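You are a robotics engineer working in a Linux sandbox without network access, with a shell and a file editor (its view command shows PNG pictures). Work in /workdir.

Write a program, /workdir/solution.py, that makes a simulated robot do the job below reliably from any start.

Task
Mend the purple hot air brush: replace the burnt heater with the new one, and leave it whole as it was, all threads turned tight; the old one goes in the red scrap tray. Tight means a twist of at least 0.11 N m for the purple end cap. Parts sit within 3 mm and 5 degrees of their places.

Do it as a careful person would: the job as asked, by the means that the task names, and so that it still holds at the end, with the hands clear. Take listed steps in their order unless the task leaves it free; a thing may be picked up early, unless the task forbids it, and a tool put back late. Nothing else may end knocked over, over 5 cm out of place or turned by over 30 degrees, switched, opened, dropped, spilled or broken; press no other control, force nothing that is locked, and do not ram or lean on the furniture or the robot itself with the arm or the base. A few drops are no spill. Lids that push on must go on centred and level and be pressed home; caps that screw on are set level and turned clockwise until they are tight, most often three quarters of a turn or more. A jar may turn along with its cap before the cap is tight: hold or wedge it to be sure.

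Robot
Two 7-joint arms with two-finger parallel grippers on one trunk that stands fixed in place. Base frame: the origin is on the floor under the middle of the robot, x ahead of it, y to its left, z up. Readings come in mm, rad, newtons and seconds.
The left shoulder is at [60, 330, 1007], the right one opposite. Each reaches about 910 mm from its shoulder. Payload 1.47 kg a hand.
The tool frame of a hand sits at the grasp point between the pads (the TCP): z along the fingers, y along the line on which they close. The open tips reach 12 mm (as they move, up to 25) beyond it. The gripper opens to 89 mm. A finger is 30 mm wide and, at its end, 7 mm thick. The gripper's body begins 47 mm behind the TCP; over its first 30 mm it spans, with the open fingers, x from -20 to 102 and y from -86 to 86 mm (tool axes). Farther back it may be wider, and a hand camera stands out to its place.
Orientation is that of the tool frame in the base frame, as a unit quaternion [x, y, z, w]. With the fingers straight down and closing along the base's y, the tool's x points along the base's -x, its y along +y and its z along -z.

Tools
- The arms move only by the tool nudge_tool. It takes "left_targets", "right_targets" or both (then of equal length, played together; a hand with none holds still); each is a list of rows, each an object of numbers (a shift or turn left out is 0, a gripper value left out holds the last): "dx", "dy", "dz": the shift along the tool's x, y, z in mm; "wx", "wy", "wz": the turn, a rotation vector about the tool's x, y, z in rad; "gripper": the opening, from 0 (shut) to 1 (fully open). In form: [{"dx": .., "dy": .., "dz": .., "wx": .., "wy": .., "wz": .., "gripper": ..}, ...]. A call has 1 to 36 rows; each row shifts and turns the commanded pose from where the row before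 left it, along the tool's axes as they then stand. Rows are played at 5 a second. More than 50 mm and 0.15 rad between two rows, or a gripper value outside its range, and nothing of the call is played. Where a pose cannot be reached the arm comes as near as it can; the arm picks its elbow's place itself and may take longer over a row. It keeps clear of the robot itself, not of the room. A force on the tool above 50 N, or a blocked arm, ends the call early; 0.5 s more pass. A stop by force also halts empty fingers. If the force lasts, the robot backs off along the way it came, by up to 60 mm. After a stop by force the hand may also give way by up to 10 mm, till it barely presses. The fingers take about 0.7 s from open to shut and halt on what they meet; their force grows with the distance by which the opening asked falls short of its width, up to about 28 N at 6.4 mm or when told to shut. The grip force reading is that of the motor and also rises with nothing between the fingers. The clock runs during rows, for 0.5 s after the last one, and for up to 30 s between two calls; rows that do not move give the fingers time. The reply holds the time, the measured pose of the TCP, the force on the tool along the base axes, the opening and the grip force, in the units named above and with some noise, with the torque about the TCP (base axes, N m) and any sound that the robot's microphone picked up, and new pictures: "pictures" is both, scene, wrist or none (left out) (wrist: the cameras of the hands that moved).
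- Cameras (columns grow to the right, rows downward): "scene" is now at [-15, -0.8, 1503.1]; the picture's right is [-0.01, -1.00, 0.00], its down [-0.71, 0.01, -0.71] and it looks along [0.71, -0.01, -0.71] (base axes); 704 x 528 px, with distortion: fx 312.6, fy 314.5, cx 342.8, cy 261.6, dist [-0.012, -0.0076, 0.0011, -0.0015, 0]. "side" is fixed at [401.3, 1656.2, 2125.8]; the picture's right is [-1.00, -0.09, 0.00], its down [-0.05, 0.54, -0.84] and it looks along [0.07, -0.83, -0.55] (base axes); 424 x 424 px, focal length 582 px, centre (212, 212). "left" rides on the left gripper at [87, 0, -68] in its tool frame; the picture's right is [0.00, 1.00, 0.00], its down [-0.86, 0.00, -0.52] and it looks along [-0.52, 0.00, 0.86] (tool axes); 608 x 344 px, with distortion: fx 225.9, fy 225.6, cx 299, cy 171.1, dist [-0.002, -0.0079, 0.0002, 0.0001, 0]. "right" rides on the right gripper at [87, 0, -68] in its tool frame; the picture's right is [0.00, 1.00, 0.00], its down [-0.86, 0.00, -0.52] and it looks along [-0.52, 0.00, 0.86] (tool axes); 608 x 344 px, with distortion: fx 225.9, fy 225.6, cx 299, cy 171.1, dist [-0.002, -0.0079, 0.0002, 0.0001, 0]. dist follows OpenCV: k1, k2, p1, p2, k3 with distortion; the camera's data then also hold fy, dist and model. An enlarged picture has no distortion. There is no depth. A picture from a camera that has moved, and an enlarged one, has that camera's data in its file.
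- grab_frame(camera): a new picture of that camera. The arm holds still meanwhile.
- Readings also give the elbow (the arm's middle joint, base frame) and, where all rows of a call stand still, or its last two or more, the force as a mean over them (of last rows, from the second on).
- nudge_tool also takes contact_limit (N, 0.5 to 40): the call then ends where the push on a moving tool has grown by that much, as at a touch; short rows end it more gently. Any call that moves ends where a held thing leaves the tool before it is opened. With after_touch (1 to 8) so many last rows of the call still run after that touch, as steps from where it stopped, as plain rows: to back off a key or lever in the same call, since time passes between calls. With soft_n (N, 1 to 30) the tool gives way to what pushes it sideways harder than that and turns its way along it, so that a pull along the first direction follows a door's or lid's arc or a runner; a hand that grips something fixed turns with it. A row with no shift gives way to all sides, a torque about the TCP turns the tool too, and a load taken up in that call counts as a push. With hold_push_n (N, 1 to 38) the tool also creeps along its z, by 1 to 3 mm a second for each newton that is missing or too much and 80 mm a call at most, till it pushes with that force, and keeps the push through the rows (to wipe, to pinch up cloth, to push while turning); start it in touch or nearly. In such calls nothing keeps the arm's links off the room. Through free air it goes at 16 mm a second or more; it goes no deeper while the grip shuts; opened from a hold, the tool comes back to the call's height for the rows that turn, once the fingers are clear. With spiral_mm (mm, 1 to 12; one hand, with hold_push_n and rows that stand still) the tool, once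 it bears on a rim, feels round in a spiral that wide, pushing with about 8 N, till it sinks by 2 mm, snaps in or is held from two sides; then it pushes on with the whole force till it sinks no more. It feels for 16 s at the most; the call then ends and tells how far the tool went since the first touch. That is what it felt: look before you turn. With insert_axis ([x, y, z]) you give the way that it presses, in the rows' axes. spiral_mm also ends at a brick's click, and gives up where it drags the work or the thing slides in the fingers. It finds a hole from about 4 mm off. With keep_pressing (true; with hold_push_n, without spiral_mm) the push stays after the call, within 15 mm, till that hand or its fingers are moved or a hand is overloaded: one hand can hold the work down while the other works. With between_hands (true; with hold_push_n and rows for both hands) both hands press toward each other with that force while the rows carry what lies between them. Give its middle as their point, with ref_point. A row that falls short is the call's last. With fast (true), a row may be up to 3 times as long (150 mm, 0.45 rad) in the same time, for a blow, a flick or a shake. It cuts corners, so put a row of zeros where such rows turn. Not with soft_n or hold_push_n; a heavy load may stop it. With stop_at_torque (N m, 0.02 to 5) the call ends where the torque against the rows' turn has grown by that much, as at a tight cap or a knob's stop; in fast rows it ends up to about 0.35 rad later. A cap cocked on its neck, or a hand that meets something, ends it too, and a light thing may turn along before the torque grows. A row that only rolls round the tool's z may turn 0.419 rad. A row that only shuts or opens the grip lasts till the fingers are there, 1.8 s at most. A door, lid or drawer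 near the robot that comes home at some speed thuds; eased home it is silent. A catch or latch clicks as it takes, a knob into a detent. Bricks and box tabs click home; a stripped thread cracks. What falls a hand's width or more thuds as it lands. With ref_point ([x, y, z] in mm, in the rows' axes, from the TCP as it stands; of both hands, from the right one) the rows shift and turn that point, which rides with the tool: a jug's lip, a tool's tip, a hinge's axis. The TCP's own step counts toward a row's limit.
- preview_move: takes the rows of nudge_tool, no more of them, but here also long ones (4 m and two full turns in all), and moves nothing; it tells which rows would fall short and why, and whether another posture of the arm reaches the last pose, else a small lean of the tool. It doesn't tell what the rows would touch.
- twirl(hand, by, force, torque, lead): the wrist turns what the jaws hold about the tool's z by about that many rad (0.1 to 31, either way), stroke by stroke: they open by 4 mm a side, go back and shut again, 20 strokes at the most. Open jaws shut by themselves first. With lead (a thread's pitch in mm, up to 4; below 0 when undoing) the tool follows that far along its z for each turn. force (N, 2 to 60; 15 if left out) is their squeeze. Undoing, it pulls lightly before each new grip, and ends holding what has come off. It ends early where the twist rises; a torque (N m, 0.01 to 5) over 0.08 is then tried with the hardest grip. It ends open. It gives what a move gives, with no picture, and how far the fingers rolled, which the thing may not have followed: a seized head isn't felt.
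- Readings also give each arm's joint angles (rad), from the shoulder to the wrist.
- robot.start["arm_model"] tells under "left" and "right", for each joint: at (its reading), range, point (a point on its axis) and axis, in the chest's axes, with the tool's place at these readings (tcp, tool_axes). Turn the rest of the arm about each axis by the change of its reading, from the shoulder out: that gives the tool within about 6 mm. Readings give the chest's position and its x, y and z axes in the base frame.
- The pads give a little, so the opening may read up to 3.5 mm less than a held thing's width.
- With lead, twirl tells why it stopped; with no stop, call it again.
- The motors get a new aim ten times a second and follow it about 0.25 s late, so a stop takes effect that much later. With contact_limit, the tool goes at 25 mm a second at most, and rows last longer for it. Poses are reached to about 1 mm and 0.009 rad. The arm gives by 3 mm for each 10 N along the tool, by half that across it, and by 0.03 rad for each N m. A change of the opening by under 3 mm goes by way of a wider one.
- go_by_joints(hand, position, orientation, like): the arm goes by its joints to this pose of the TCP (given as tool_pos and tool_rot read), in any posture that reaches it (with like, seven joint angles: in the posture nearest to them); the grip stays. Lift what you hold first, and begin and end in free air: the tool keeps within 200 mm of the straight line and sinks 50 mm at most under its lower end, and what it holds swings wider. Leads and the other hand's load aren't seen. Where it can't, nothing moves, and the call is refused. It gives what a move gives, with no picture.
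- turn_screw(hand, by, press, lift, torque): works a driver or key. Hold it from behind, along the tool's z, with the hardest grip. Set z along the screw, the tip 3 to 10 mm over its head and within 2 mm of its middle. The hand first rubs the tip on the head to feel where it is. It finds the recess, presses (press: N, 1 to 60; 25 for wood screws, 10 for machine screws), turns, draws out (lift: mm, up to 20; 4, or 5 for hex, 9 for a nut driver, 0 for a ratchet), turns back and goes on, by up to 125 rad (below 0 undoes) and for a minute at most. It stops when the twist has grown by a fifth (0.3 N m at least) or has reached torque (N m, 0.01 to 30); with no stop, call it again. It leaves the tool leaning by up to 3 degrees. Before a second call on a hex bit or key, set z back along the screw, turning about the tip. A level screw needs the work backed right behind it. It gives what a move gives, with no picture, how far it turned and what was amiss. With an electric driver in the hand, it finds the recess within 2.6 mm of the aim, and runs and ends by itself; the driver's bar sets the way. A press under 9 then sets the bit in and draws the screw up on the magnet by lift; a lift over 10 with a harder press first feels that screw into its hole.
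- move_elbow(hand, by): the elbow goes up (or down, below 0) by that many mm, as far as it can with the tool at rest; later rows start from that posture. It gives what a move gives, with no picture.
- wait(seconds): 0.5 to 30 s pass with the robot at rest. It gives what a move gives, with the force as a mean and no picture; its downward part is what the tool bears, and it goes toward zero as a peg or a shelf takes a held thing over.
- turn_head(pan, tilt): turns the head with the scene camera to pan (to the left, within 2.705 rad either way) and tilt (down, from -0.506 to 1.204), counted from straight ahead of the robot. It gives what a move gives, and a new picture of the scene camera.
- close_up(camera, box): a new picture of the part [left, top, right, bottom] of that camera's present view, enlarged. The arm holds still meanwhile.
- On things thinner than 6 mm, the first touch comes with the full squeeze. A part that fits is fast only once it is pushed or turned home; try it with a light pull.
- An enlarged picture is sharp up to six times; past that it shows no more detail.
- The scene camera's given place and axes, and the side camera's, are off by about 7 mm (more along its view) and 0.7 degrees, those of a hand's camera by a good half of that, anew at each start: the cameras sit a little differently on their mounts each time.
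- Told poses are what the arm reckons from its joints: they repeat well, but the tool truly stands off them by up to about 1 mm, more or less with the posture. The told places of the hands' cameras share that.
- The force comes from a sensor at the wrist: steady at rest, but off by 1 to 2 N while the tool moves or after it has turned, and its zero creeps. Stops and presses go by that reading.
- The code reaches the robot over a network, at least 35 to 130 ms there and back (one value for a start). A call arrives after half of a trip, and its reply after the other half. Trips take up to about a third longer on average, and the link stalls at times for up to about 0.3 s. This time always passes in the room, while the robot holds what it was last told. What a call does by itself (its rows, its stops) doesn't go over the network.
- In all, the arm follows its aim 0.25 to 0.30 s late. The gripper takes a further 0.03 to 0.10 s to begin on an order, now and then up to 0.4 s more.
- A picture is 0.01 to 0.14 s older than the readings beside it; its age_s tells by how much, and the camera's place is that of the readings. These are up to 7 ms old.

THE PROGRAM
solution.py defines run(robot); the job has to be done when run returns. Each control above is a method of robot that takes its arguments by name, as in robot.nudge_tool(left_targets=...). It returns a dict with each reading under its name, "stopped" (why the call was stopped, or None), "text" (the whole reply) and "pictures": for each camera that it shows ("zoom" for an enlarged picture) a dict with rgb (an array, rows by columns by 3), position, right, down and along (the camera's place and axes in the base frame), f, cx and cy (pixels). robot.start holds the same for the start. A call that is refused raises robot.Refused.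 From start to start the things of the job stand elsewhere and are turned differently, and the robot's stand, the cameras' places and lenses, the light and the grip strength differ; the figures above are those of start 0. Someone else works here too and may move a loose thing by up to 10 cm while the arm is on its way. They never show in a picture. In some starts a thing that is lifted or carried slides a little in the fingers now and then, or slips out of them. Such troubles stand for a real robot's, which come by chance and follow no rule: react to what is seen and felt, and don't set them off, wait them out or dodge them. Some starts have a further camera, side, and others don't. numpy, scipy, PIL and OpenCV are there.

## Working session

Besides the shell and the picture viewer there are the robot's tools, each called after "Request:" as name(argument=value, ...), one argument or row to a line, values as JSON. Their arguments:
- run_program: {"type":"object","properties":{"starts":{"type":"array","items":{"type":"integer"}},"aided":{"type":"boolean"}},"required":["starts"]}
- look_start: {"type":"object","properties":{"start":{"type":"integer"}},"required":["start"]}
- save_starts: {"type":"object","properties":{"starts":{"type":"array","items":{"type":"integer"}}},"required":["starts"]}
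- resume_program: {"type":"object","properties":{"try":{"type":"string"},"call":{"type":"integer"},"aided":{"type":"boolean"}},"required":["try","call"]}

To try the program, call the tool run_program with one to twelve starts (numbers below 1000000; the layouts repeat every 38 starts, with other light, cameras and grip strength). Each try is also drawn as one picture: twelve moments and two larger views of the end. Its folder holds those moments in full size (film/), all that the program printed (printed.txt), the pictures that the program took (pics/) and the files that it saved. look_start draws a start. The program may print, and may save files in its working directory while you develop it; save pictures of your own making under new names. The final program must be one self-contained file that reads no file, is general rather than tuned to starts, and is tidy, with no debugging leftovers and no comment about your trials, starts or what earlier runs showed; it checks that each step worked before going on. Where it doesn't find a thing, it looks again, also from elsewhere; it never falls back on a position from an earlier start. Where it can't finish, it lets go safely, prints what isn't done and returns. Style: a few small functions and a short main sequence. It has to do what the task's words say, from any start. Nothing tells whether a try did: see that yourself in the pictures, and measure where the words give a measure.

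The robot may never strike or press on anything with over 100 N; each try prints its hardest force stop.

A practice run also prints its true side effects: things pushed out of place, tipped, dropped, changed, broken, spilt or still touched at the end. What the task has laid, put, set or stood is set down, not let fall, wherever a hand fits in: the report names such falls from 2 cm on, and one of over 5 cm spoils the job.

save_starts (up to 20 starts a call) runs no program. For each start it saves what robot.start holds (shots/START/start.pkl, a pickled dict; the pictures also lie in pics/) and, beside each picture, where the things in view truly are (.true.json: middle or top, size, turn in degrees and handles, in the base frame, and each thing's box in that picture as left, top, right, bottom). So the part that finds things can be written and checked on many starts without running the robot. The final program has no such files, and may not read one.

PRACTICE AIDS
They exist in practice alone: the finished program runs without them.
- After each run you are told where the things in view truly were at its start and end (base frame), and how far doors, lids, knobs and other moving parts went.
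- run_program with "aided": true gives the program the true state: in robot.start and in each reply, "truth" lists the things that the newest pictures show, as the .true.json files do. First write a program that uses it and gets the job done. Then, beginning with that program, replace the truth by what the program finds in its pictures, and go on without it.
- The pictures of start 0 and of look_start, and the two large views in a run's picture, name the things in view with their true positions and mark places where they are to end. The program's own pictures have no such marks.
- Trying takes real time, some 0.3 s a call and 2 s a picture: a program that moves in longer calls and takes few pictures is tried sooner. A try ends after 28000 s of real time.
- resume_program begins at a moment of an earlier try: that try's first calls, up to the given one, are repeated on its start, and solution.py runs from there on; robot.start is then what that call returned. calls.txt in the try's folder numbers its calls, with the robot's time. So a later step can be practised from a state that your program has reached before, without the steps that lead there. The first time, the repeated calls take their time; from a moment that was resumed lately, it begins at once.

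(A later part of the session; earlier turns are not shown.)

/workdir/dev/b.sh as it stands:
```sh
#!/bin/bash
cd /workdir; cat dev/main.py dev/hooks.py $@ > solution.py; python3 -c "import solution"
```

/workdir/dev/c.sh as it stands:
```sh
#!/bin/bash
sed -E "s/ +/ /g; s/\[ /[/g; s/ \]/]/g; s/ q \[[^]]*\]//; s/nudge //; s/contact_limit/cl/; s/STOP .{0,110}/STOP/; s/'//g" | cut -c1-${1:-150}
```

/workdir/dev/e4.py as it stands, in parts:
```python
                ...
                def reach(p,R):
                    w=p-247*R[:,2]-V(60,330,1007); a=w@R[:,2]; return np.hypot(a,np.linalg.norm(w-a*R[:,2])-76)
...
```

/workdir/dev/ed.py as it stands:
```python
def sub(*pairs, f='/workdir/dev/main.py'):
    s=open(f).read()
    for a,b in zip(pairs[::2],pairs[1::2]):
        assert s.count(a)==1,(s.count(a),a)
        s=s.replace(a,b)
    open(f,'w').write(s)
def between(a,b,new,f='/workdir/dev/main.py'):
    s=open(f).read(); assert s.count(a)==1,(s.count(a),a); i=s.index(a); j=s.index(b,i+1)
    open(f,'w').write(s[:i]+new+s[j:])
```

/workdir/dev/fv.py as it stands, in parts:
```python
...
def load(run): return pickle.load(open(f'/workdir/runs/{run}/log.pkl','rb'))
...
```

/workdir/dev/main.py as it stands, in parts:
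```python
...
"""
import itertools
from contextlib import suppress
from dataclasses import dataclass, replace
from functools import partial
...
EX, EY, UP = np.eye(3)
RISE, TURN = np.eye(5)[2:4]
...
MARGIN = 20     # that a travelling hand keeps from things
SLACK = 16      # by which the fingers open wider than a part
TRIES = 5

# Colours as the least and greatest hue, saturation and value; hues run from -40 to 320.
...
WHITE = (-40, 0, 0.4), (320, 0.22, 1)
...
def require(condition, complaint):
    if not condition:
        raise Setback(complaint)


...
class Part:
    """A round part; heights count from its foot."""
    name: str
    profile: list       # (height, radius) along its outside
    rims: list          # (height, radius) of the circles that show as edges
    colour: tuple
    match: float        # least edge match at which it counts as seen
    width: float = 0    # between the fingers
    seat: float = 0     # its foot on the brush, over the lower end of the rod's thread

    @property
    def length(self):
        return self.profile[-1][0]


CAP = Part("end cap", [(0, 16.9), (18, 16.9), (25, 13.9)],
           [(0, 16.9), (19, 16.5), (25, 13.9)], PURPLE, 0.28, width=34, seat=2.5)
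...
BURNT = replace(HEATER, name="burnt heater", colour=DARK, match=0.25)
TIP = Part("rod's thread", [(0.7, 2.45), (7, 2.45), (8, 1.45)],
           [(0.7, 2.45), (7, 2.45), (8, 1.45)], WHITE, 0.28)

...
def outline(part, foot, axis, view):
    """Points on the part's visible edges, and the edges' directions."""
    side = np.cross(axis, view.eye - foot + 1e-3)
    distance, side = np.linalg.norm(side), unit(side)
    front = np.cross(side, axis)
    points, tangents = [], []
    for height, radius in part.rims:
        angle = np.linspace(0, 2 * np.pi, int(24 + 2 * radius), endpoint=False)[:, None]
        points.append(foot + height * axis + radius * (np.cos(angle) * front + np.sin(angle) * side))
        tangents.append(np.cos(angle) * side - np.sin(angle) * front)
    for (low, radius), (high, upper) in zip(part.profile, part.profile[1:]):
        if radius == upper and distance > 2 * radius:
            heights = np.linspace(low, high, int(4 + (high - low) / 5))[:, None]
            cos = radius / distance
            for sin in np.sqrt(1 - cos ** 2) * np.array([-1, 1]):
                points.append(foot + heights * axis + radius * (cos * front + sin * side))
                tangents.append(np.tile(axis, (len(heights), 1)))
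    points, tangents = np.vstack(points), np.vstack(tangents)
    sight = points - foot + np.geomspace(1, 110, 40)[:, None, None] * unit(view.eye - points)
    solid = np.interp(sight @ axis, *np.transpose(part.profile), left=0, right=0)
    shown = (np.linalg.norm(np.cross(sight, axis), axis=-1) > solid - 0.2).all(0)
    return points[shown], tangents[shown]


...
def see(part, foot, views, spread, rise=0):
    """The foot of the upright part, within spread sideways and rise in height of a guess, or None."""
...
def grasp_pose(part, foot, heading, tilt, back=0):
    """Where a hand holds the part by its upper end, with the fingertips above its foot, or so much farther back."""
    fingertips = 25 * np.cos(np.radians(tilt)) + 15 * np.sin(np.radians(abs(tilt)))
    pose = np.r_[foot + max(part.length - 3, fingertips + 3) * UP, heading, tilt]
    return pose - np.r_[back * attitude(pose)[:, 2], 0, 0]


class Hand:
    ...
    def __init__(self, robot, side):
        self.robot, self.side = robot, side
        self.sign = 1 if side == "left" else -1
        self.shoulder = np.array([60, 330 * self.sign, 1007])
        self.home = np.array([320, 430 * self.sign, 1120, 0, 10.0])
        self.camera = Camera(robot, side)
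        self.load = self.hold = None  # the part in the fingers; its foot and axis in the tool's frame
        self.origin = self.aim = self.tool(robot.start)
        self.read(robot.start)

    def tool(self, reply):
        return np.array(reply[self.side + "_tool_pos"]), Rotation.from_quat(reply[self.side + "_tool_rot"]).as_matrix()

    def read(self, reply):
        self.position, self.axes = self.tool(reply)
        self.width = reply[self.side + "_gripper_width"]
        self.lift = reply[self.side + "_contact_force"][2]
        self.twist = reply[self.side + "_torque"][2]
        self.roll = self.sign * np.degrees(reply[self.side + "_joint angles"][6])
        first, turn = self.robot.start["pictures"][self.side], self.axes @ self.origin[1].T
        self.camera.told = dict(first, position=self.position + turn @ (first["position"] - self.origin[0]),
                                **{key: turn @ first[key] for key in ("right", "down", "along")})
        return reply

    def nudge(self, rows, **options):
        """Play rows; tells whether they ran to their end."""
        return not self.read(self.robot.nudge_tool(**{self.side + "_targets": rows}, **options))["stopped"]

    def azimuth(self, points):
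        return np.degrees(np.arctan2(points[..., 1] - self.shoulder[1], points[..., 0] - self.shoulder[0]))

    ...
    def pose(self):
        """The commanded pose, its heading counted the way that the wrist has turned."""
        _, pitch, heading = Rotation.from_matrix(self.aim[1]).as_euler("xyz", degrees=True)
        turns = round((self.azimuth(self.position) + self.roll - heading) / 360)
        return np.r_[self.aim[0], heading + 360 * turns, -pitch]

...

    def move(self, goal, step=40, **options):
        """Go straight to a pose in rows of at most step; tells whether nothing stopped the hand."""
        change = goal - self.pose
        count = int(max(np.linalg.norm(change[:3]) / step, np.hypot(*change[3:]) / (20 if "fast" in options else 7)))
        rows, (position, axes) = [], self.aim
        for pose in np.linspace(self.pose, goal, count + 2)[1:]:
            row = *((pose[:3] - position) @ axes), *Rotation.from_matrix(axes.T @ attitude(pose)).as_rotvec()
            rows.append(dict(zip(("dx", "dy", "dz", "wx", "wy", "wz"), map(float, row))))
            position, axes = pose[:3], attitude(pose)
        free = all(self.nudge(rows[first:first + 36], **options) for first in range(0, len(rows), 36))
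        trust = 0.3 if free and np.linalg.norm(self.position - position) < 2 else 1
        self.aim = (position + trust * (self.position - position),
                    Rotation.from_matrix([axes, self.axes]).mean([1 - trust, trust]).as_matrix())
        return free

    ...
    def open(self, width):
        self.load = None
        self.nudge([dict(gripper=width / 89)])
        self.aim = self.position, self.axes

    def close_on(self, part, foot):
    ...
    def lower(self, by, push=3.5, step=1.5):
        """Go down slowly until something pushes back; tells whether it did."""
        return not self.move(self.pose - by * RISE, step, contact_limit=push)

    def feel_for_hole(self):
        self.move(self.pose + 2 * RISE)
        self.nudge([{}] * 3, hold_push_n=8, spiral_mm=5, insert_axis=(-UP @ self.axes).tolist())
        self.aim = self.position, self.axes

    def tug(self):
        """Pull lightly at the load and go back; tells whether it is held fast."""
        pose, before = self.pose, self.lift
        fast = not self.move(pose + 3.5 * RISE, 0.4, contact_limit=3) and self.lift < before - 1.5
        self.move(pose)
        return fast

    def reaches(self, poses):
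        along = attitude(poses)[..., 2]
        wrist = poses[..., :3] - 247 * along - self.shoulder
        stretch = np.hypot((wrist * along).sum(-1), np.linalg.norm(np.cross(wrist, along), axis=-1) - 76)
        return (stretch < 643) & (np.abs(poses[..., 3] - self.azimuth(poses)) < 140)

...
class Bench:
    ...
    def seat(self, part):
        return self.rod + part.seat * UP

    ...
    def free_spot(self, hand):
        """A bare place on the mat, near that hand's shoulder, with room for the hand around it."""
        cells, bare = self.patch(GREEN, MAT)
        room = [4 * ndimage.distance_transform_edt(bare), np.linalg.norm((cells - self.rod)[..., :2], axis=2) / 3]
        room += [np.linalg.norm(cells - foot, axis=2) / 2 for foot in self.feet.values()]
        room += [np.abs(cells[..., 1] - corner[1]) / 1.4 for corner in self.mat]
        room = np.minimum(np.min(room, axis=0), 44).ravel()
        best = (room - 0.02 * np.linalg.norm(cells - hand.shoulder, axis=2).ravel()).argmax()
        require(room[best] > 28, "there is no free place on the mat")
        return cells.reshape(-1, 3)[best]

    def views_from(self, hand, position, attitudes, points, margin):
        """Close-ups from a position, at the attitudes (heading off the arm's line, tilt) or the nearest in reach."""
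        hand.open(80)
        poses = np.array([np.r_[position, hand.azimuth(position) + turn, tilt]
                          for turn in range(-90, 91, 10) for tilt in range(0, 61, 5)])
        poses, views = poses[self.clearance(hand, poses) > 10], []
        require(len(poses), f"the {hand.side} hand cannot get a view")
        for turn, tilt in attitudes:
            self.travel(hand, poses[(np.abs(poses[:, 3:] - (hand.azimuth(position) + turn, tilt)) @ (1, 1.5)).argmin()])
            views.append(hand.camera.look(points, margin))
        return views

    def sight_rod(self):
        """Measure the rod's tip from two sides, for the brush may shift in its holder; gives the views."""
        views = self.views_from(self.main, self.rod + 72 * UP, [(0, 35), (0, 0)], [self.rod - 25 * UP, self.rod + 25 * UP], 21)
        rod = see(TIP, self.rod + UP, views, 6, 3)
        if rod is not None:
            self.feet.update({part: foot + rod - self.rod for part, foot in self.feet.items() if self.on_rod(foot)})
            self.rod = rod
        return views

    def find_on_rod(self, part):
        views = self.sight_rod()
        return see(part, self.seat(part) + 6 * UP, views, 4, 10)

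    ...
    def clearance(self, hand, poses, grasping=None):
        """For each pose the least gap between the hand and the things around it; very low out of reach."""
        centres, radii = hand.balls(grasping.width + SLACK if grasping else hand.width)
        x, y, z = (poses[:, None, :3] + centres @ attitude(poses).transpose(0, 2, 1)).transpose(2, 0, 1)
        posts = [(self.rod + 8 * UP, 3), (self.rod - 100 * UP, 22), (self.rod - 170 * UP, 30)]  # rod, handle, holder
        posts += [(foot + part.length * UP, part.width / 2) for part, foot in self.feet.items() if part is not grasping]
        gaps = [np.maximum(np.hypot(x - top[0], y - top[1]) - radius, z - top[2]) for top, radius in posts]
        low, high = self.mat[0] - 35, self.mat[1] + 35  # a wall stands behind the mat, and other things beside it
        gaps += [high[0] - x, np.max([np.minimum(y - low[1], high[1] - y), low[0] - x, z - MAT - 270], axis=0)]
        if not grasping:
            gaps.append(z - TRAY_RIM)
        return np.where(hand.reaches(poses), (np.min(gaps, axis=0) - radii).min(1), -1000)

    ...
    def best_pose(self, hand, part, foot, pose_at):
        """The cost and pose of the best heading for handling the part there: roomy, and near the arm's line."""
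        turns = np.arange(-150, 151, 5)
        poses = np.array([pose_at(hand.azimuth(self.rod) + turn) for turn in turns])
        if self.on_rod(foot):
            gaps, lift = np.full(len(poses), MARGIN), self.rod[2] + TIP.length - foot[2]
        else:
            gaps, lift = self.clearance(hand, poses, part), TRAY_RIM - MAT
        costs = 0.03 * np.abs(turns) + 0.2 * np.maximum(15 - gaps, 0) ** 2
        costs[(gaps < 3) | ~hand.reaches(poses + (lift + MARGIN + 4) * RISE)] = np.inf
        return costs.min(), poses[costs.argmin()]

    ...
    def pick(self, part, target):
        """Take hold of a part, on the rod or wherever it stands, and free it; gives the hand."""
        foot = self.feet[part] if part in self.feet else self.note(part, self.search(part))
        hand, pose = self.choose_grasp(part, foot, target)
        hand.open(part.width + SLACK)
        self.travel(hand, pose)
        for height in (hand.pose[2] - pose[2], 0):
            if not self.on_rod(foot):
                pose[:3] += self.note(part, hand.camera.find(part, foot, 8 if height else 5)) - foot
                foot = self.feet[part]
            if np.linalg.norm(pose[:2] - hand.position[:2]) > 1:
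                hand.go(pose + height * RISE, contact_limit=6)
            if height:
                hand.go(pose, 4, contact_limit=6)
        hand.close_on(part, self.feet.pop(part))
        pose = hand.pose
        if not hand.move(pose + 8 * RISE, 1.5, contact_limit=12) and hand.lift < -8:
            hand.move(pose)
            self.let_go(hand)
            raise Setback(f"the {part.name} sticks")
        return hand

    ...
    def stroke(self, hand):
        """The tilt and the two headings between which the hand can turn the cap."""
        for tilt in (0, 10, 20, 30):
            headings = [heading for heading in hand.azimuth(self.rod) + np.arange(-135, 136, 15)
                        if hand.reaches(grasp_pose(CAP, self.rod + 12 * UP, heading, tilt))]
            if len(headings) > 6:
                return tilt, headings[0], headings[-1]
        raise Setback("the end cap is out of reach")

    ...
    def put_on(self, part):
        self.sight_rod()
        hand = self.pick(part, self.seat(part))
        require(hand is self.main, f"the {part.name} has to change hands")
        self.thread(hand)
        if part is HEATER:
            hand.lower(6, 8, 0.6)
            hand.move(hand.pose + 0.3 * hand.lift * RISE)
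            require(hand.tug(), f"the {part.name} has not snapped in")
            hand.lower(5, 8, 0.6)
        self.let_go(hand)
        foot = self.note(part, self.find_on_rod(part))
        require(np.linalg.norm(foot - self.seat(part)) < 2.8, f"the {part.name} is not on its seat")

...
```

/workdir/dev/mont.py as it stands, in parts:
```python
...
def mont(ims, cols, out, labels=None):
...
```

```bash
cd /workdir; grep -A35 CRASH runs/018_start0/printed.txt | tail -22 | cut -c1-200; grep -B8 CRASH runs/018_start0/printed.txt | cut -c1-330
```

```text
  File "solution.py", line 867, in _run
    b=Bench(robot); b.clear_hands(); b.survey(); h=b.main
                                     ~~~~~~~~^^
  File "solution.py", line 851, in g
    out = f(s, *a, **k)
  File "solution.py", line 731, in survey
    self.rest(hand)
    ~~~~~~~~~^^^^^^
  File "solution.py", line 583, in rest
    self.travel(hand, hand.home)
    ~~~~~~~~~~~^^^^^^^^^^^^^^^^^
  File "solution.py", line 577, in travel
    for pose in route(start, self.above(hand, goal), lambda poses: self.clearance(hand, poses)):
                ~~~~~^^^^^^^^^^^^^^^^^^^^^^^^^^^^^^^^^^^^^^^^^^^^^^^^^^^^^^^^^^^^^^^^^^^^^^^^^^
  File "solution.py", line 419, in route
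    require(gaps.min() > 2, "there is no room for the hand")
    ~~~~~~~^^^^^^^^^^^^^^^^^^^^^^^^^^^^^^^^^^^^^^^^^^^^^^^^^
  File "solution.py", line 45, in require
    raise Setback(complaint)
<run_path>.Setback: there is no room for the hand

END 49.9 cpu 4                                                                                                                                                                                          
  m[43.5] r nudge n1  [ 571.1   89.  1046.2  -40.4   10.1] F [0.2 0.1 0.2] Tz 0.01 w 80.0 q [ 0.7  0.8  0.2  0.7 -0.3  1.6  1.5]  
  m[46.6] r nudge n12  [ 570.6   89.  1048.9   39.5    5.3] F [0.1 0.  0.1] Tz 0.02 w 80.0 q [ 0.5  0.7  0.4  0.9 -0.3  1.5  0.1]  
  m[49.9] r nudge n12  [ 571.    89.3 1046.9  119.5   10.1] F [ 0.1 -0.1  0.5] Tz 0.0 w 80.0 q [ 0.4  0.8  0.7  0.7 -0.3  1.7 -1.3]  
 f5 end cap r[7] k3 [569.1  88.7 971.6] d [-0.9 -1.1 -2.5] lean 0.0 s 0.44 err [-0.9 -1.3 -2.9] tilt 0 yaw -90.0
 f6 end cap r[8] k3 [567.6  91.4 972.9] d [-2.4  1.6 -1.2] lean 0.0 s 0.44 err [-2.4  1.4 -1.6] tilt 0 yaw -90.0
 f7 end cap r[9] k3 [568.7  87.9 973.3] d [-1.3 -2.  -0.8] lean 0.0 s 0.44 err [-1.3 -2.1 -1.2] tilt 0 yaw -90.0
 f8 end cap r[10] k3 [571.5  88.7 972.7] d [ 1.6 -1.1 -1.4] lean 0.0 s 0.39 err [ 1.5 -1.3 -1.8] tilt 0 yaw -90.0
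 r calibrate ('right', array([569.8,  90.3, 974.1]), array([-0.8, -1.7, -2.1, -0.1,  0.2,  0.7]))
CRASH Traceback (most recent call last):
```

```bash
cd /workdir; ls runs/017_start0 runs/017_start0/film | head -40; grep -h -i "heard" runs/017_start*/printed.txt | cut -c1-260 | head -8; cat dev/t9.py | head -60
```

```text
runs/017_start0:
calls.txt
film
film.png
log.pkl
pics
printed.txt
solution.py

runs/017_start0/film:
00_0s.png
01_34s.png
02_58s.png
03_94s.png
04_137s.png
05_192s.png
06_241s.png
07_337s.png
08_466s.png
09_606s.png
10_673s.png
11_777s.png
  m[332.4] r nudge n6 {'contact_limit': 12} [570.3  90.  960.1  39.4  19.8] F [ 0.1 -0.2 -0.6] Tz 0.0 w 18.9 q [ 0.3  0.4  0.4  1.6 -0.3  0.8  0.2]  ['heard: pop']
  m[401.2] l nudge n26 {'contact_limit': 4} [569.9  90.3 952.3 -25.3  20.1] F [ 0.6  0.  -1.4] Tz -0.03 w 18.5 q [ 0.3  0.1  0.1  2.1 -0.   0.6  0. ] STOP stopped in row 24 (left hand): the force on the tool changed by as much as was asked; the commanded pose 
  m[410.6] l nudge n9  [ 569.2   89.7 1080.8  -25.1   20.4] F [-0.2  0.  -0.6] Tz 0.01 w 18.5 q [0.3 0.  0.1 1.8 0.  1.  0. ]  ['heard: pop']
  m[478.7] l nudge n26 {'contact_limit': 4} [569.7  89.7 953.1 -25.3  20.5] F [ 0.6 -0.2 -1. ] Tz -0.02 w 18.5 q [ 0.2  0.1  0.2  2.1 -0.   0.6  0. ] STOP stopped in row 24 (left hand): the force on the tool changed by as much as was asked; the commanded pose 
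  m[310.2] r nudge n6 {'contact_limit': 12} [620.6 140.7 961.3  40.1  20.1] F [ 0.   0.1 -0.4] Tz 0.0 w 18.9 q [ 0.4  0.7  0.4  1.2 -0.3  0.9  0.2]  ['heard: pop']
  m[376.6] l nudge n26 {'contact_limit': 4} [615.9 141.2 961.7 -18.6  20.1] F [ 1.3  0.  -0.2] Tz 0.01 w 18.9 q [ 0.   0.2  0.3  2.  -0.1  0.7  0.1] STOP stopped in row 26 (left hand): the force on the tool changed by as much as was asked; the commanded pose n
  m[414.6] l nudge n6 {'contact_limit': 12} [620.4 138.2 963.9 -18.8  20.1] F [ 0.2  0.1 -0.6] Tz -0.01 w 18.9 q [ 0.1  0.2  0.2  1.9 -0.1  0.7  0. ]  ['heard: pop']
  m[432.6] l nudge n26 {'contact_limit': 4} [620.6 139.4 955.8 -18.8  19.9] F [ 0.5 -0.3  0.1] Tz -0.01 w 18.2 q [ 0.1  0.2  0.2  2.  -0.1  0.6  0. ] STOP stopped in row 22 (left hand): the force on the tool changed by as much as was asked; the commanded pose 
import sys,pickle,time; sys.path.insert(0,'/workdir/dev')
from main import *
np.set_printoptions(precision=0,suppress=True,linewidth=200)
class R: start=pickle.load(open('/workdir/shots/0/start.pkl','rb'))
for b,h in [((620,140),(56,3)),((570,40),(50,-31)),((670,40),(56,-20)),((670,140),(56,0)),((620,140),(-55,10)),((620,140),(0,55)),((620,140),(0,-55)),((670,90),(40,40))]:
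    B=Bench(R); B.rod=np.r_[b,979.]; B.mat=np.array([np.r_[b,762]+[-85,-295,0],np.r_[b,762]+[185,295,0]],float)
    foot=np.r_[np.add(b,h),762.]
    for ex in (0,8):
        out=[]
        for hand in B.hands:
            for tilt in (-10,0,10,20,30,40,50,60):
                poses=np.array([grasp_pose(HEATER,foot+ex*UP,hd,tilt) for hd in range(-180,180,5)])
                g=np.where(hand.reaches(poses+54*RISE),B.clearance(hand,poses,HEATER),-1000)
                if g.max()>0: out.append('%s%d:%d@%d'%(hand.side[0],tilt,g.max(),poses[g.argmax(),3]))
        print(b,h,ex,*out)
```

View /workdir/start0/pics/000_scene.png

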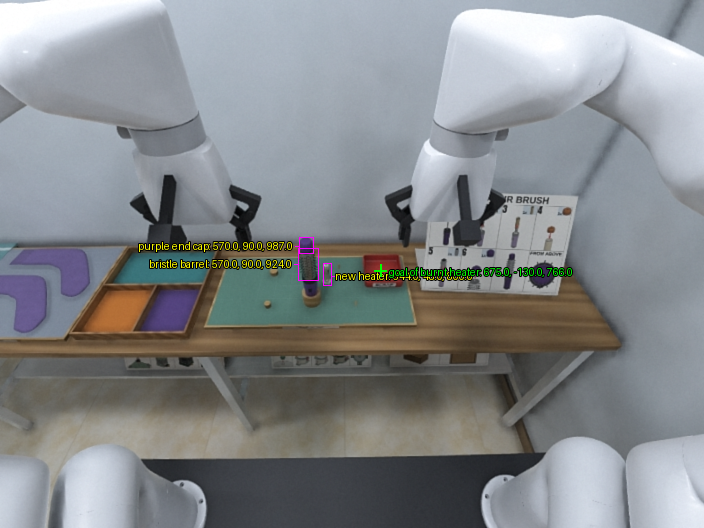

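```bash
cd /workdir; ls runs/002_start0 runs/002_start0/pics runs/003_start0/pics | head -70; python3 -c "
import json;print(json.dumps(json.load(open('shots/0/pics/000_scene.true.json')))[:2500])"; grep -h -o "\['heard[^]]*\]" runs/017_start*/printed.txt | sort | uniq -c
```

```text
runs/002_start0:
calls.txt
film
film.png
pics
printed.txt
solution.py

runs/002_start0/pics:
000_left.json
000_left.png
000_right.json
000_right.png
000_scene.json
000_scene.png
000_side.json
000_side.png
001_zoom.json
001_zoom.png
002_right.json
002_right.png
002_scene.json
002_scene.png
003_zoom.json
003_zoom.png
004_zoom.json
004_zoom.png
005_zoom.json
005_zoom.png
006_zoom.json
006_zoom.png
007_zoom.json
007_zoom.png

runs/003_start0/pics:
000_left.json
000_left.png
000_right.json
000_right.png
000_scene.json
000_scene.png
000_side.json
000_side.png
011_right.json
011_right.png
011_scene.json
011_scene.png
012_zoom.json
012_zoom.png
013_zoom.json
013_zoom.png
015_zoom.json
015_zoom.png
020_right.json
020_right.png
020_scene.json
020_scene.png
021_zoom.json
021_zoom.png
022_zoom.json
022_zoom.png
023_zoom.json
023_zoom.png
{"time_s": 0.0, "things": [{"name": "bristle barrel", "centre": [570.0, 90.0, 924.0], "size": [47.0, 47.0, 100.0], "yaw": -90.0, "tilt": 0, "foot_top_z": [874.0, 974.0], "box": [298, 248, 318, 280]}, {"name": "new heater", "centre": [644.0, 48.0, 800.0], "size": [27.0, 26.0, 76.0], "yaw": 112.0, "tilt": 0, "foot_top_z": [762.0, 838.0], "box": [323, 263, 331, 285]}, {"name": "purple end cap", "centre": [570.0, 90.0, 987.0], "size": [34.0, 34.0, 25.0], "yaw": -90.0, "tilt": 0, "foot_top_z": [974.0, 999.0], "box": [299, 237, 313, 253]}, {"name": "scrap", "top": [675.0, -130.0, 766.0], "size": [114.0, 114.0], "yaw": -90.0}]}
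      8 ['heard: pop']
      7 ['heard: snap']
```

```bash
cd /workdir; cat dev/mont.py; python3 -c "
import sys; sys.path.insert(0,'dev')
import cv2
from mont import mont
ims=[cv2.imread(f'runs/002_start0/pics/00{i}_zoom.png') for i in (1,3,4,5,6,7)]
ims=[cv2.resize(i,(640,int(640*i.shape[0]/i.shape[1]))) for i in ims]
mont(ims,3,'dev/m.png')"
```

```text
import sys, cv2, numpy as np
def mont(ims, cols, out, labels=None):
    h=max(i.shape[0] for i in ims); w=max(i.shape[1] for i in ims)
    rows=(len(ims)+cols-1)//cols
    M=np.zeros((rows*h,cols*w,3),np.uint8)
    for k,i in enumerate(ims):
        if i.ndim==2: i=cv2.cvtColor(i,cv2.COLOR_GRAY2BGR)
        i=i.copy()
        if labels: cv2.putText(i,str(labels[k]),(3,14),cv2.FONT_HERSHEY_SIMPLEX,0.5,(0,255,255),1)
        M[k//cols*h:k//cols*h+i.shape[0],k%cols*w:k%cols*w+i.shape[1]]=i
    cv2.imwrite(out,M)
if __name__=='__main__':
    cols=int(sys.argv[1]); sc=float(sys.argv[2])
    fs=sys.argv[3:]
    mont([cv2.resize(cv2.imread(f),None,fx=sc,fy=sc,interpolation=cv2.INTER_AREA if sc<1 else cv2.INTER_CUBIC) for f in fs],cols,'/workdir/dev/m.png',[f.split('/')[-1][:-4] for f in fs])
```

View /workdir/dev/m.png

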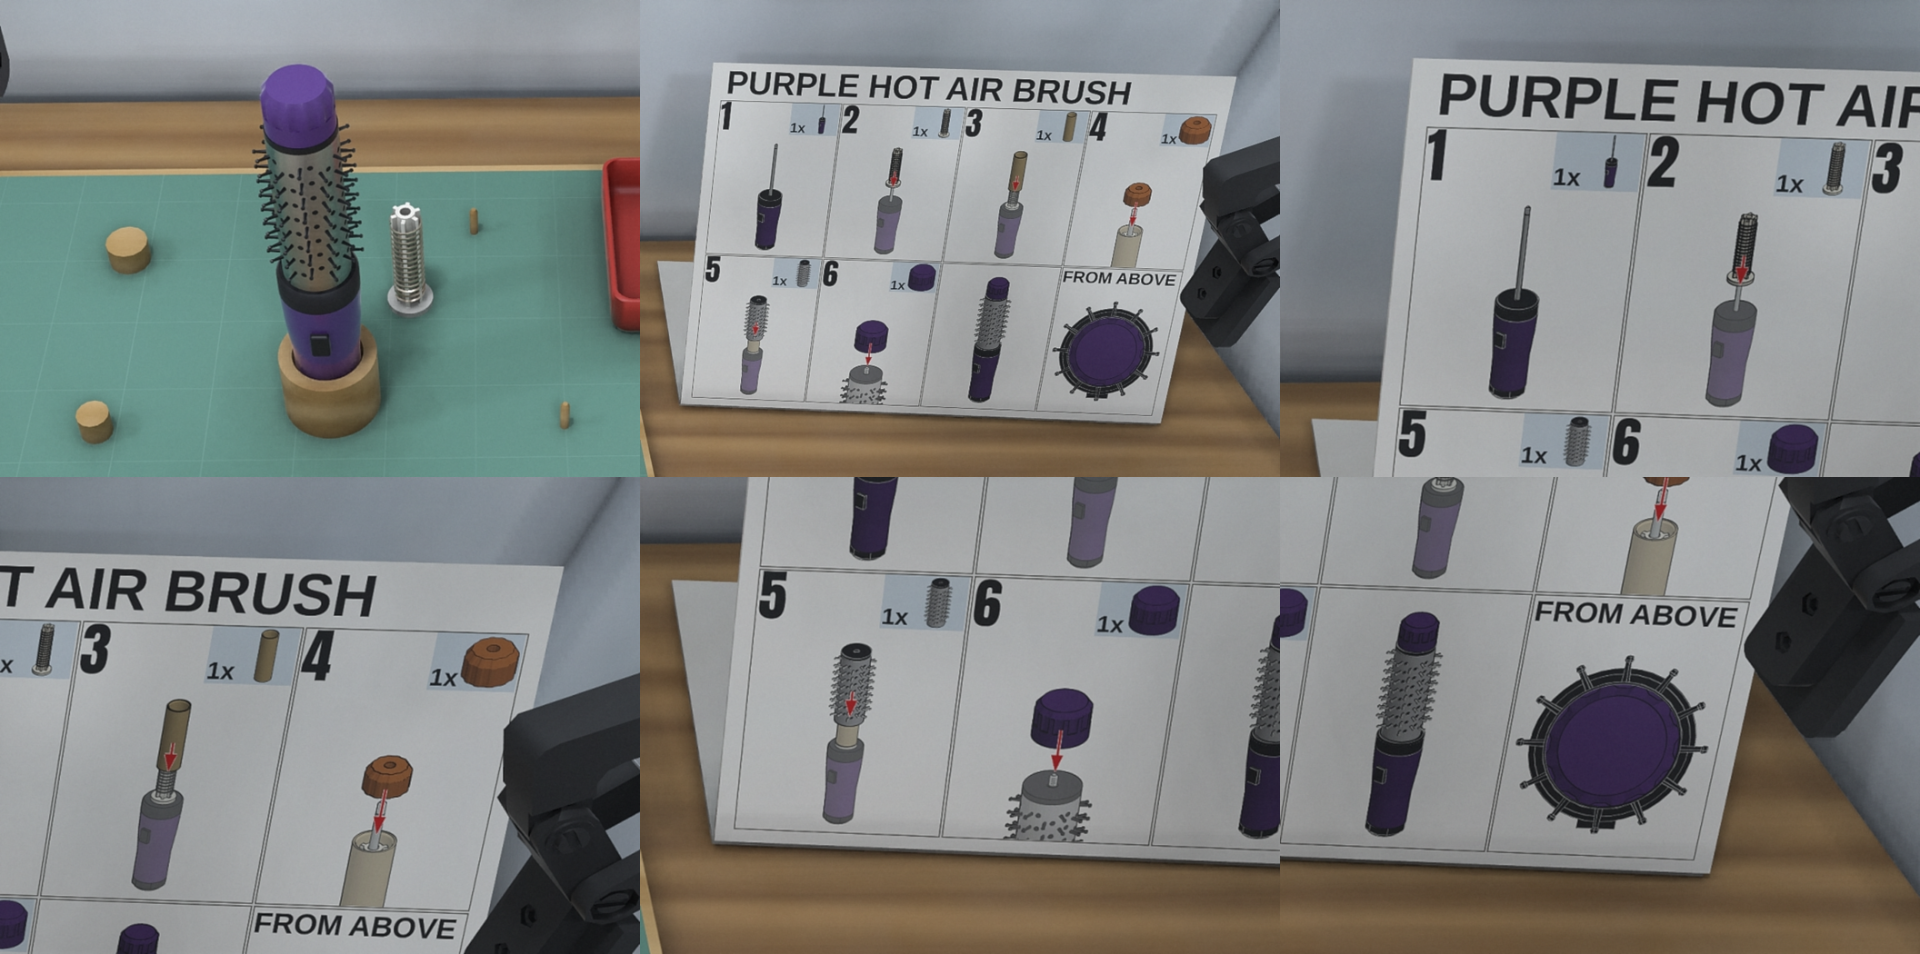

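```bash
cd /workdir; grep -h -B0 "heard: snap" runs/017_start*/printed.txt | sed -E 's/ q \[[^]]*\]//; s/STOP .{0,110}/STOP/' | cut -c1-200; grep -v '^  m' runs/017_start17/printed.txt | grep -E "thread|new heater" | dev/c.sh 140 | tail -32
```

```text
  m[401.2] l nudge n26 {'contact_limit': 4} [569.9  90.3 952.3 -25.3  20.1] F [ 0.6  0.  -1.4] Tz -0.03 w 18.5 STOP ['heard: snap']
--
  m[478.7] l nudge n26 {'contact_limit': 4} [569.7  89.7 953.1 -25.3  20.5] F [ 0.6 -0.2 -1. ] Tz -0.02 w 18.5 STOP ['heard: snap']
--
  m[376.6] l nudge n26 {'contact_limit': 4} [615.9 141.2 961.7 -18.6  20.1] F [ 1.3  0.  -0.2] Tz 0.01 w 18.9 STOP ['heard: snap']
--
  m[432.6] l nudge n26 {'contact_limit': 4} [620.6 139.4 955.8 -18.8  19.9] F [ 0.5 -0.3  0.1] Tz -0.01 w 18.2 STOP ['heard: snap']
--
  m[527.1] l nudge n26 {'contact_limit': 4} [619.9 138.6 954.7 -18.9  20. ] F [ 1.5  0.1 -0.3] Tz 0.01 w 17.9 STOP ['heard: snap']
--
  m[586.4] l nudge n25 {'contact_limit': 4} [618.2 139.3 957.2 -19.2  20.1] F [ 3.6 -0.5 -0.1] Tz 0.01 w 17.9 STOP ['heard: snap']
--
  m[666.0] l nudge n25 {'contact_limit': 4} [620.1 138.9 957.9 -19.   20. ] F [ 0.4 -0.2 -0.9] Tz 0.03 w 17.9 STOP ['heard: snap']
S[504.9] thread []
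 f56 new heater l[63] k2 [619.1 138.6 1010.8] d [-0.3 0.3 0.] lean 0.0 s 0.44 err [1.3 -0.6 -0.2] tilt 0 yaw 54.0
 f57 new heater l[63] k4 [613.7 140.3 1007.7] d [-5.7 2.1 -3.1] lean 2.7 s 0.43 err [-2.4 0.6 -3.4] tilt 0 yaw 54.0
 f58 rods thread l[64, 65] k3 [622.1 137.3 983.3] d [3.3 -1.1 1.1] lean 0.0 s 0.27 
 f59 new heater l[64, 65] k3 [618.9 138.7 884.2] d [0.1 0.4 -2.9] lean 0.0 s 0.42 err [1.9 -1.3 3.2] tilt 1 yaw 54.0
Setback: the new heater is not on its seat.
S[550.2] put_on [new heater]
 f60 rods thread l[66, 67] k3 [622.5 137.7 983.4] d [3.7 -0.7 1.2] lean 0.0 s 0.26 
S[568.2] thread []
 f61 new heater l[68] k2 [620.2 138.2 1009.7] d [1.3 -0.3 0.] lean 0.0 s 0.38 err [2.2 -0.9 3.7] tilt 1 yaw 54.0
 f62 new heater l[68] k4 [612.7 140.4 1002.] d [-6.2 1.9 -7.7] lean 2.1 s 0.44 err [-4. 0.9 -4.] tilt 1 yaw 54.0
 f63 new heater l[69] k2 [619.5 139.2 884.6] d [0.1 0. 0.] lean 0.0 s 0.45 err [2.3 -0.9 3.6] tilt 2 yaw 54.0
 f64 new heater l[69] k4 [618.3 139.3 878.5] d [-1.1 0.1 -6.1] lean 2.2 s 0.51 err [-0.2 -0.3 -2.5] tilt 2 yaw 54.0
 f65 rods thread l[70, 71] k3 [621.9 138.1 984.8] d [3.1 -0.2 2.6] lean 0.0 s 0.26 
 f66 new heater l[70, 71] k3 [618.6 139.4 885.3] d [-0.2 1.1 -1.8] lean 0.0 s 0.41 err [1.6 -1.6 4.3] tilt 1 yaw 55.0
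Setback: the new heater is not on its seat.
S[629.7] put_on [new heater]
 f67 rods thread l[72, 73] k3 [621.8 138.5 985.] d [3. 0.2 2.8] lean 0.0 s 0.27 
S[648.2] thread []
 f68 new heater l[74] k2 [619.3 138. 1009.9] d [0.5 -0.5 -0.] lean 0.0 s 0.38 err [2.3 -1.2 3.9] tilt 2 yaw 55.0
 f69 new heater l[74] k4 [612.2 140.6 1001.9] d [-6.5 2.2 -8.1] lean 1.8 s 0.44 err [-3.7 1.1 -4.1] tilt 2 yaw 55.0
 f70 new heater l[75] k2 [619.7 138.9 885.5] d [-0. -0.2 -0.] lean 0.0 s 0.44 err [2.7 -1.1 3.5] tilt 1 yaw 55.0
 f71 new heater l[75] k4 [617.8 139.4 878.4] d [-1.9 0.3 -7.1] lean 2.1 s 0.53 err [-0.5 -0.2 -3.6] tilt 1 yaw 55.0
 f72 new heater l[76] k2 [619.6 139.5 885.1] d [-0.1 0.3 -0.] lean 0.0 s 0.45 err [3. -0.2 3.1] tilt 2 yaw 55.0
 f73 new heater l[76] k4 [617.7 139.8 878.5] d [-1.9 0.6 -6.7] lean 1.6 s 0.52 err [0.1 0.5 -3.6] tilt 2 yaw 55.0
 f74 new heater l[77] k2 [619.5 139.6 884.4] d [-2.3 0.6 -0.1] lean 0.0 s 0.41 err [1.1 -0.8 2.4] tilt 1 yaw 55.0
 f75 new heater l[77] k4 [618.1 140.1 877.8] d [-3.7 1.1 -6.7] lean 0.0 s 0.50 err [-0.3 -0.3 -4.3] tilt 1 yaw 55.0
Setback: the new heater has not snapped in.
 f76 new heater l[79] k2 [749.3 15.9 812.8] d [0.3 -0. 0.] lean 0.0 s 0.36 err [1.2 -0.1 1.8] tilt 1 yaw 54.0
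 f77 new heater l[79] k4 [748. 16.3 808.5] d [-0.9 0.3 -4.3] lean 0.8 s 0.48 err [0.5 0.1 -2.5] tilt 1 yaw 54.0
 f78 new heater l[80] k2 [747.9 14.7 762.] d [-0.9 0.4 0.] lean 0.0 s 0.64 err [0.9 -0.3 0.] tilt 0 yaw 54.0
Not done: put on the new heater; put on the mica sleeve; put on the air diffuser; put on the bristle barrel; put on the end cap; tighten cap
```

```bash
cd /workdir; for d in runs/016_* runs/017_* runs/018*; do echo $d $(stat -c %y $d/solution.py | cut -c12-19) $(stat -c %y $d/printed.txt | cut -c12-19) $(wc -l < $d/calls.txt); done; df -h /workdir | tail -1; du -sh runs; python3 dev/fv.py 320 6 017_start17:58,59,60,57,62
```

```text
runs/016_start0 01:10:54 01:18:40 189
runs/016_start11 01:09:42 01:18:10 189
runs/016_start12 01:09:42 01:17:30 189
runs/016_start13 01:10:17 01:20:21 197
runs/016_start14 01:10:14 01:19:03 192
runs/016_start2 01:10:17 01:18:17 189
runs/016_start3 01:09:42 01:19:34 195
runs/016_start4 01:10:50 01:18:28 189
runs/016_start5 01:10:53 01:19:38 192
runs/016_start6 01:09:41 01:18:04 189
runs/016_start8 01:10:18 01:15:10 115
runs/016_start9 01:10:49 01:18:41 189
runs/017_start0 01:40:01 01:58:24 476
runs/017_start17 01:40:01 01:59:39 429
runs/018_start0 02:01:44 02:02:42 31
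/dev/vda        252G  2.4G   79G   3% /
977M	runs
```

View /workdir/dev/m.png

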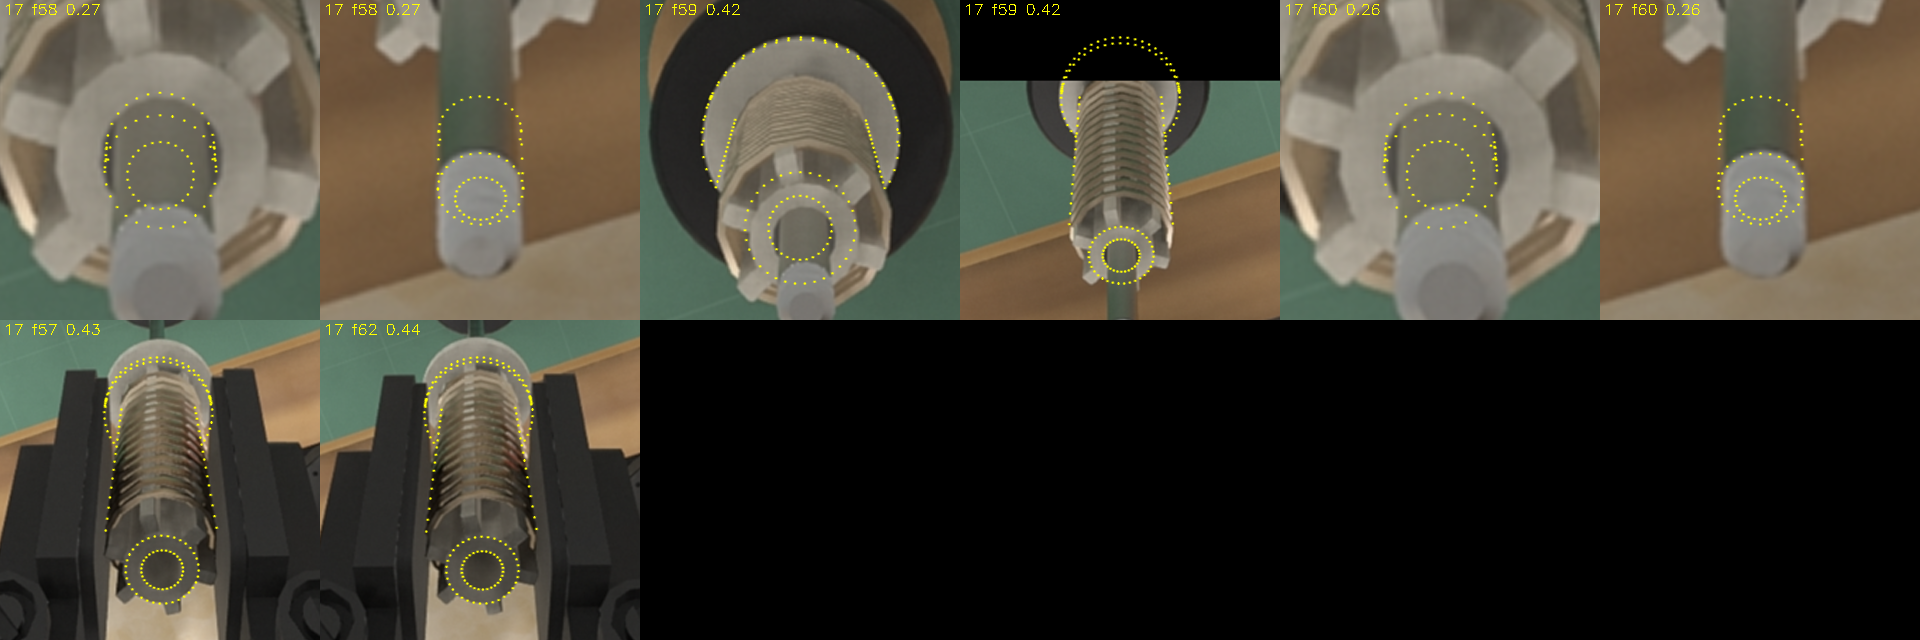

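```bash
cd /workdir; cp dev/main.py dev/main_v1.py; cat > /tmp/e.py <<'EOF'
import sys; sys.path.insert(0,'/workdir/dev')
from ed import *
sub('import itertools\n','import itertools\nimport re\n',
'''TRIES = 5
''','''GIVE = 0.7      # mm by which the arm yields to a newton
TRIES = 5
''',
'''    seat: float = 0     # its foot on the brush, over the lower end of the rod's thread
''','''    seat: float = 0     # its foot on the brush, over the lower end of the rod's thread
    ignored: float = -1  # edges below this height are not fitted
''',
'''TIP = Part("rod's thread", [(0.7, 2.45), (7, 2.45), (8, 1.45)],
           [(0.7, 2.45), (7, 2.45), (8, 1.45)], WHITE, 0.28)''',
'''TIP = Part("rod's thread", [(0.7, 2.45), (7, 2.45), (8, 1.45)], [(0.7, 2.45), (7, 2.45)], WHITE, 0.28)''',
'''> solid - 0.2).all(0)
''','''> solid - 0.2).all(0) & ((points - foot) @ axis > part.ignored)
''',
'''        self.origin = self.aim = self.tool(robot.start)
''','''        self.latched = False          # whether the last sound of a catch was a snap, and not a pop
        self.origin = self.aim = self.tool(robot.start)
''',
'''        self.lift = reply[self.side + "_contact_force"][2]
''','''        self.force = np.array(reply[self.side + "_contact_force"])
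''',
'''        first, turn = self.robot''','''        for sound in re.findall("heard:.*(snap|pop)", reply["text"]):
            self.latched = sound == "snap"
        first, turn = self.robot''',
'''        trust = 0.3 if free and np.linalg.norm(self.position - position) < 2 else 1
        self.aim = (position + trust * (self.position - position),''',
'''        reached = self.unloaded if free else self.position
        trust = 0.3 if free and np.linalg.norm(reached - position) < 2 else 1
        self.aim = (position + trust * (reached - position),''',
'''    def move(self, goal''','''    @property
    def unloaded(self):
        """Where the tool would be if nothing pushed on it."""
        return self.position - GIVE * self.force * (np.linalg.norm(self.force) > 2.5)

    def move(self, goal''',
'''        self.nudge([dict(gripper=width / 89)])
        self.aim = self.position, self.axes
''','''        self.nudge([dict(gripper=width / 89)])
''',
'''insert_axis=(-UP @ self.axes).tolist())
        self.aim = self.position, self.axes''','''insert_axis=(-UP @ self.axes).tolist())
        self.aim = self.unloaded, self.axes
        self.ease()

    def ease(self):
        """Stop pushing."""
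        self.move(np.r_[self.position, self.pose[3:]])''',
'''        pose, before = self.pose, self.lift
        fast = not self.move(pose + 3.5 * RISE, 0.4, contact_limit=3) and self.lift < before - 1.5''',
'''        pose, before = self.pose, self.force[2]
        fast = not self.move(pose + 3.5 * RISE, 0.4, contact_limit=3) and self.force[2] < before - 1.5''',
'''    def reaches(self, poses):
''','''    def spare_reach(self, poses):
        """How much farther the arm could stretch, or its wrist turn, at these poses."""
''',
'''        return (stretch < 643) & (np.abs(poses[..., 3] - self.azimuth(poses)) < 140)''',
'''        return np.minimum(643 - stretch, 140 - np.abs(poses[..., 3] - self.azimuth(poses)))''',
'''the things around it; very low out of reach."""''','''the things around it; less than MARGIN out of reach."""''',
'''        return np.where(hand.reaches(poses), (np.min(gaps, axis=0) - radii).min(1), -1000)''',
'''        return np.minimum((np.min(gaps, axis=0) - radii).min(1), MARGIN + 2 * hand.spare_reach(poses))''',
'''poses[self.clearance(hand, poses) > 10], []''','''poses[(self.clearance(hand, poses) > 10) & (hand.spare_reach(poses) > 0)], []''',
'''costs[(gaps < 3) | ~hand.reaches(poses + (lift + MARGIN + 4) * RISE)] = np.inf''',
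'''spare = np.minimum(hand.spare_reach(poses), hand.spare_reach(poses + (lift + MARGIN + 4) * RISE))
        costs[(gaps < 3) | (spare < 0)] = np.inf''',
'''if hand.reaches(grasp_pose(CAP, self.rod + 12 * UP, heading, tilt))]''','''if hand.spare_reach(grasp_pose(CAP, self.rod + 12 * UP, heading, tilt)) > 0]''',
'hand.lift < -8','hand.force[2] < -8',
'[(0, 35), (0, 0)], [self.rod - 25','[(-60, 0), (60, 0)], [self.rod - 25',
'see(TIP, self.rod + UP, views, 6, 3)','see(TIP, self.rod + UP, views, 6, 4)',
'return see(part, self.seat(part) + 6 * UP, views, 4, 10)','return see(replace(part, ignored=part.length - 26), self.seat(part) + 6 * UP, views, 4, 10)',
'''            hand.lower(6, 8, 0.6)
            hand.move(hand.pose + 0.3 * hand.lift * RISE)
            require(hand.tug(), f"the {part.name} has not snapped in")
            hand.lower(5, 8, 0.6)
''','''            hand.press_home()
''',
'''    def spare_reach(self''','''    def press_home(self):
        """Press the load into its catch; where no snap is heard, try it with a pull."""
        self.lower(10, 8, 0.7)
        self.ease()
        if not self.latched:
            require(self.tug(), f"the {self.load.name} has not snapped in")
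            self.lower(10, 8, 0.7)
            self.ease()

    def spare_reach(self''',
'room - 0.02 * np','room - 0.03 * np',
'< 2.8, f"the {part.name} is not on its seat")','< 4, f"the {part.name} is not on its seat")',
)
EOF
python3 /tmp/e.py && dev/b.sh && grep -n "reaches\|\.lift" dev/main.py; python3 -c "
import pickle; s=pickle.load(open('shots/0/start.pkl','rb')); print(s.keys()); print(repr(s['text'])[:200])"
```

```text
dict_keys(['stopped', 'text', 'time_s', 'left_tool_pos', 'left_tool_rot', 'left_contact_force', 'left_torque', 'left_gripper_width', 'left_grasp_force', 'left_joint angles', 'left_elbow', 'right_tool_pos', 'right_tool_rot', 'right_contact_force', 'right_torque', 'right_gripper_width', 'right_grasp_force', 'right_joint angles', 'right_elbow', 'chest position', 'chest axes', 'head pan, tilt', 'pictures', 'arm_model'])
'time_s: 0.0\nleft_tool_pos: [339.5, 195.4, 1205.3]\nleft_tool_rot: [0.0, 1.0, -0.001, 0.0]\nleft_contact_force: [0.0, 0.0, 0.0]\nleft_torque: [0.0, 0.0, 0.0]\nleft_gripper_width: 88.8\nleft_grasp_for
```

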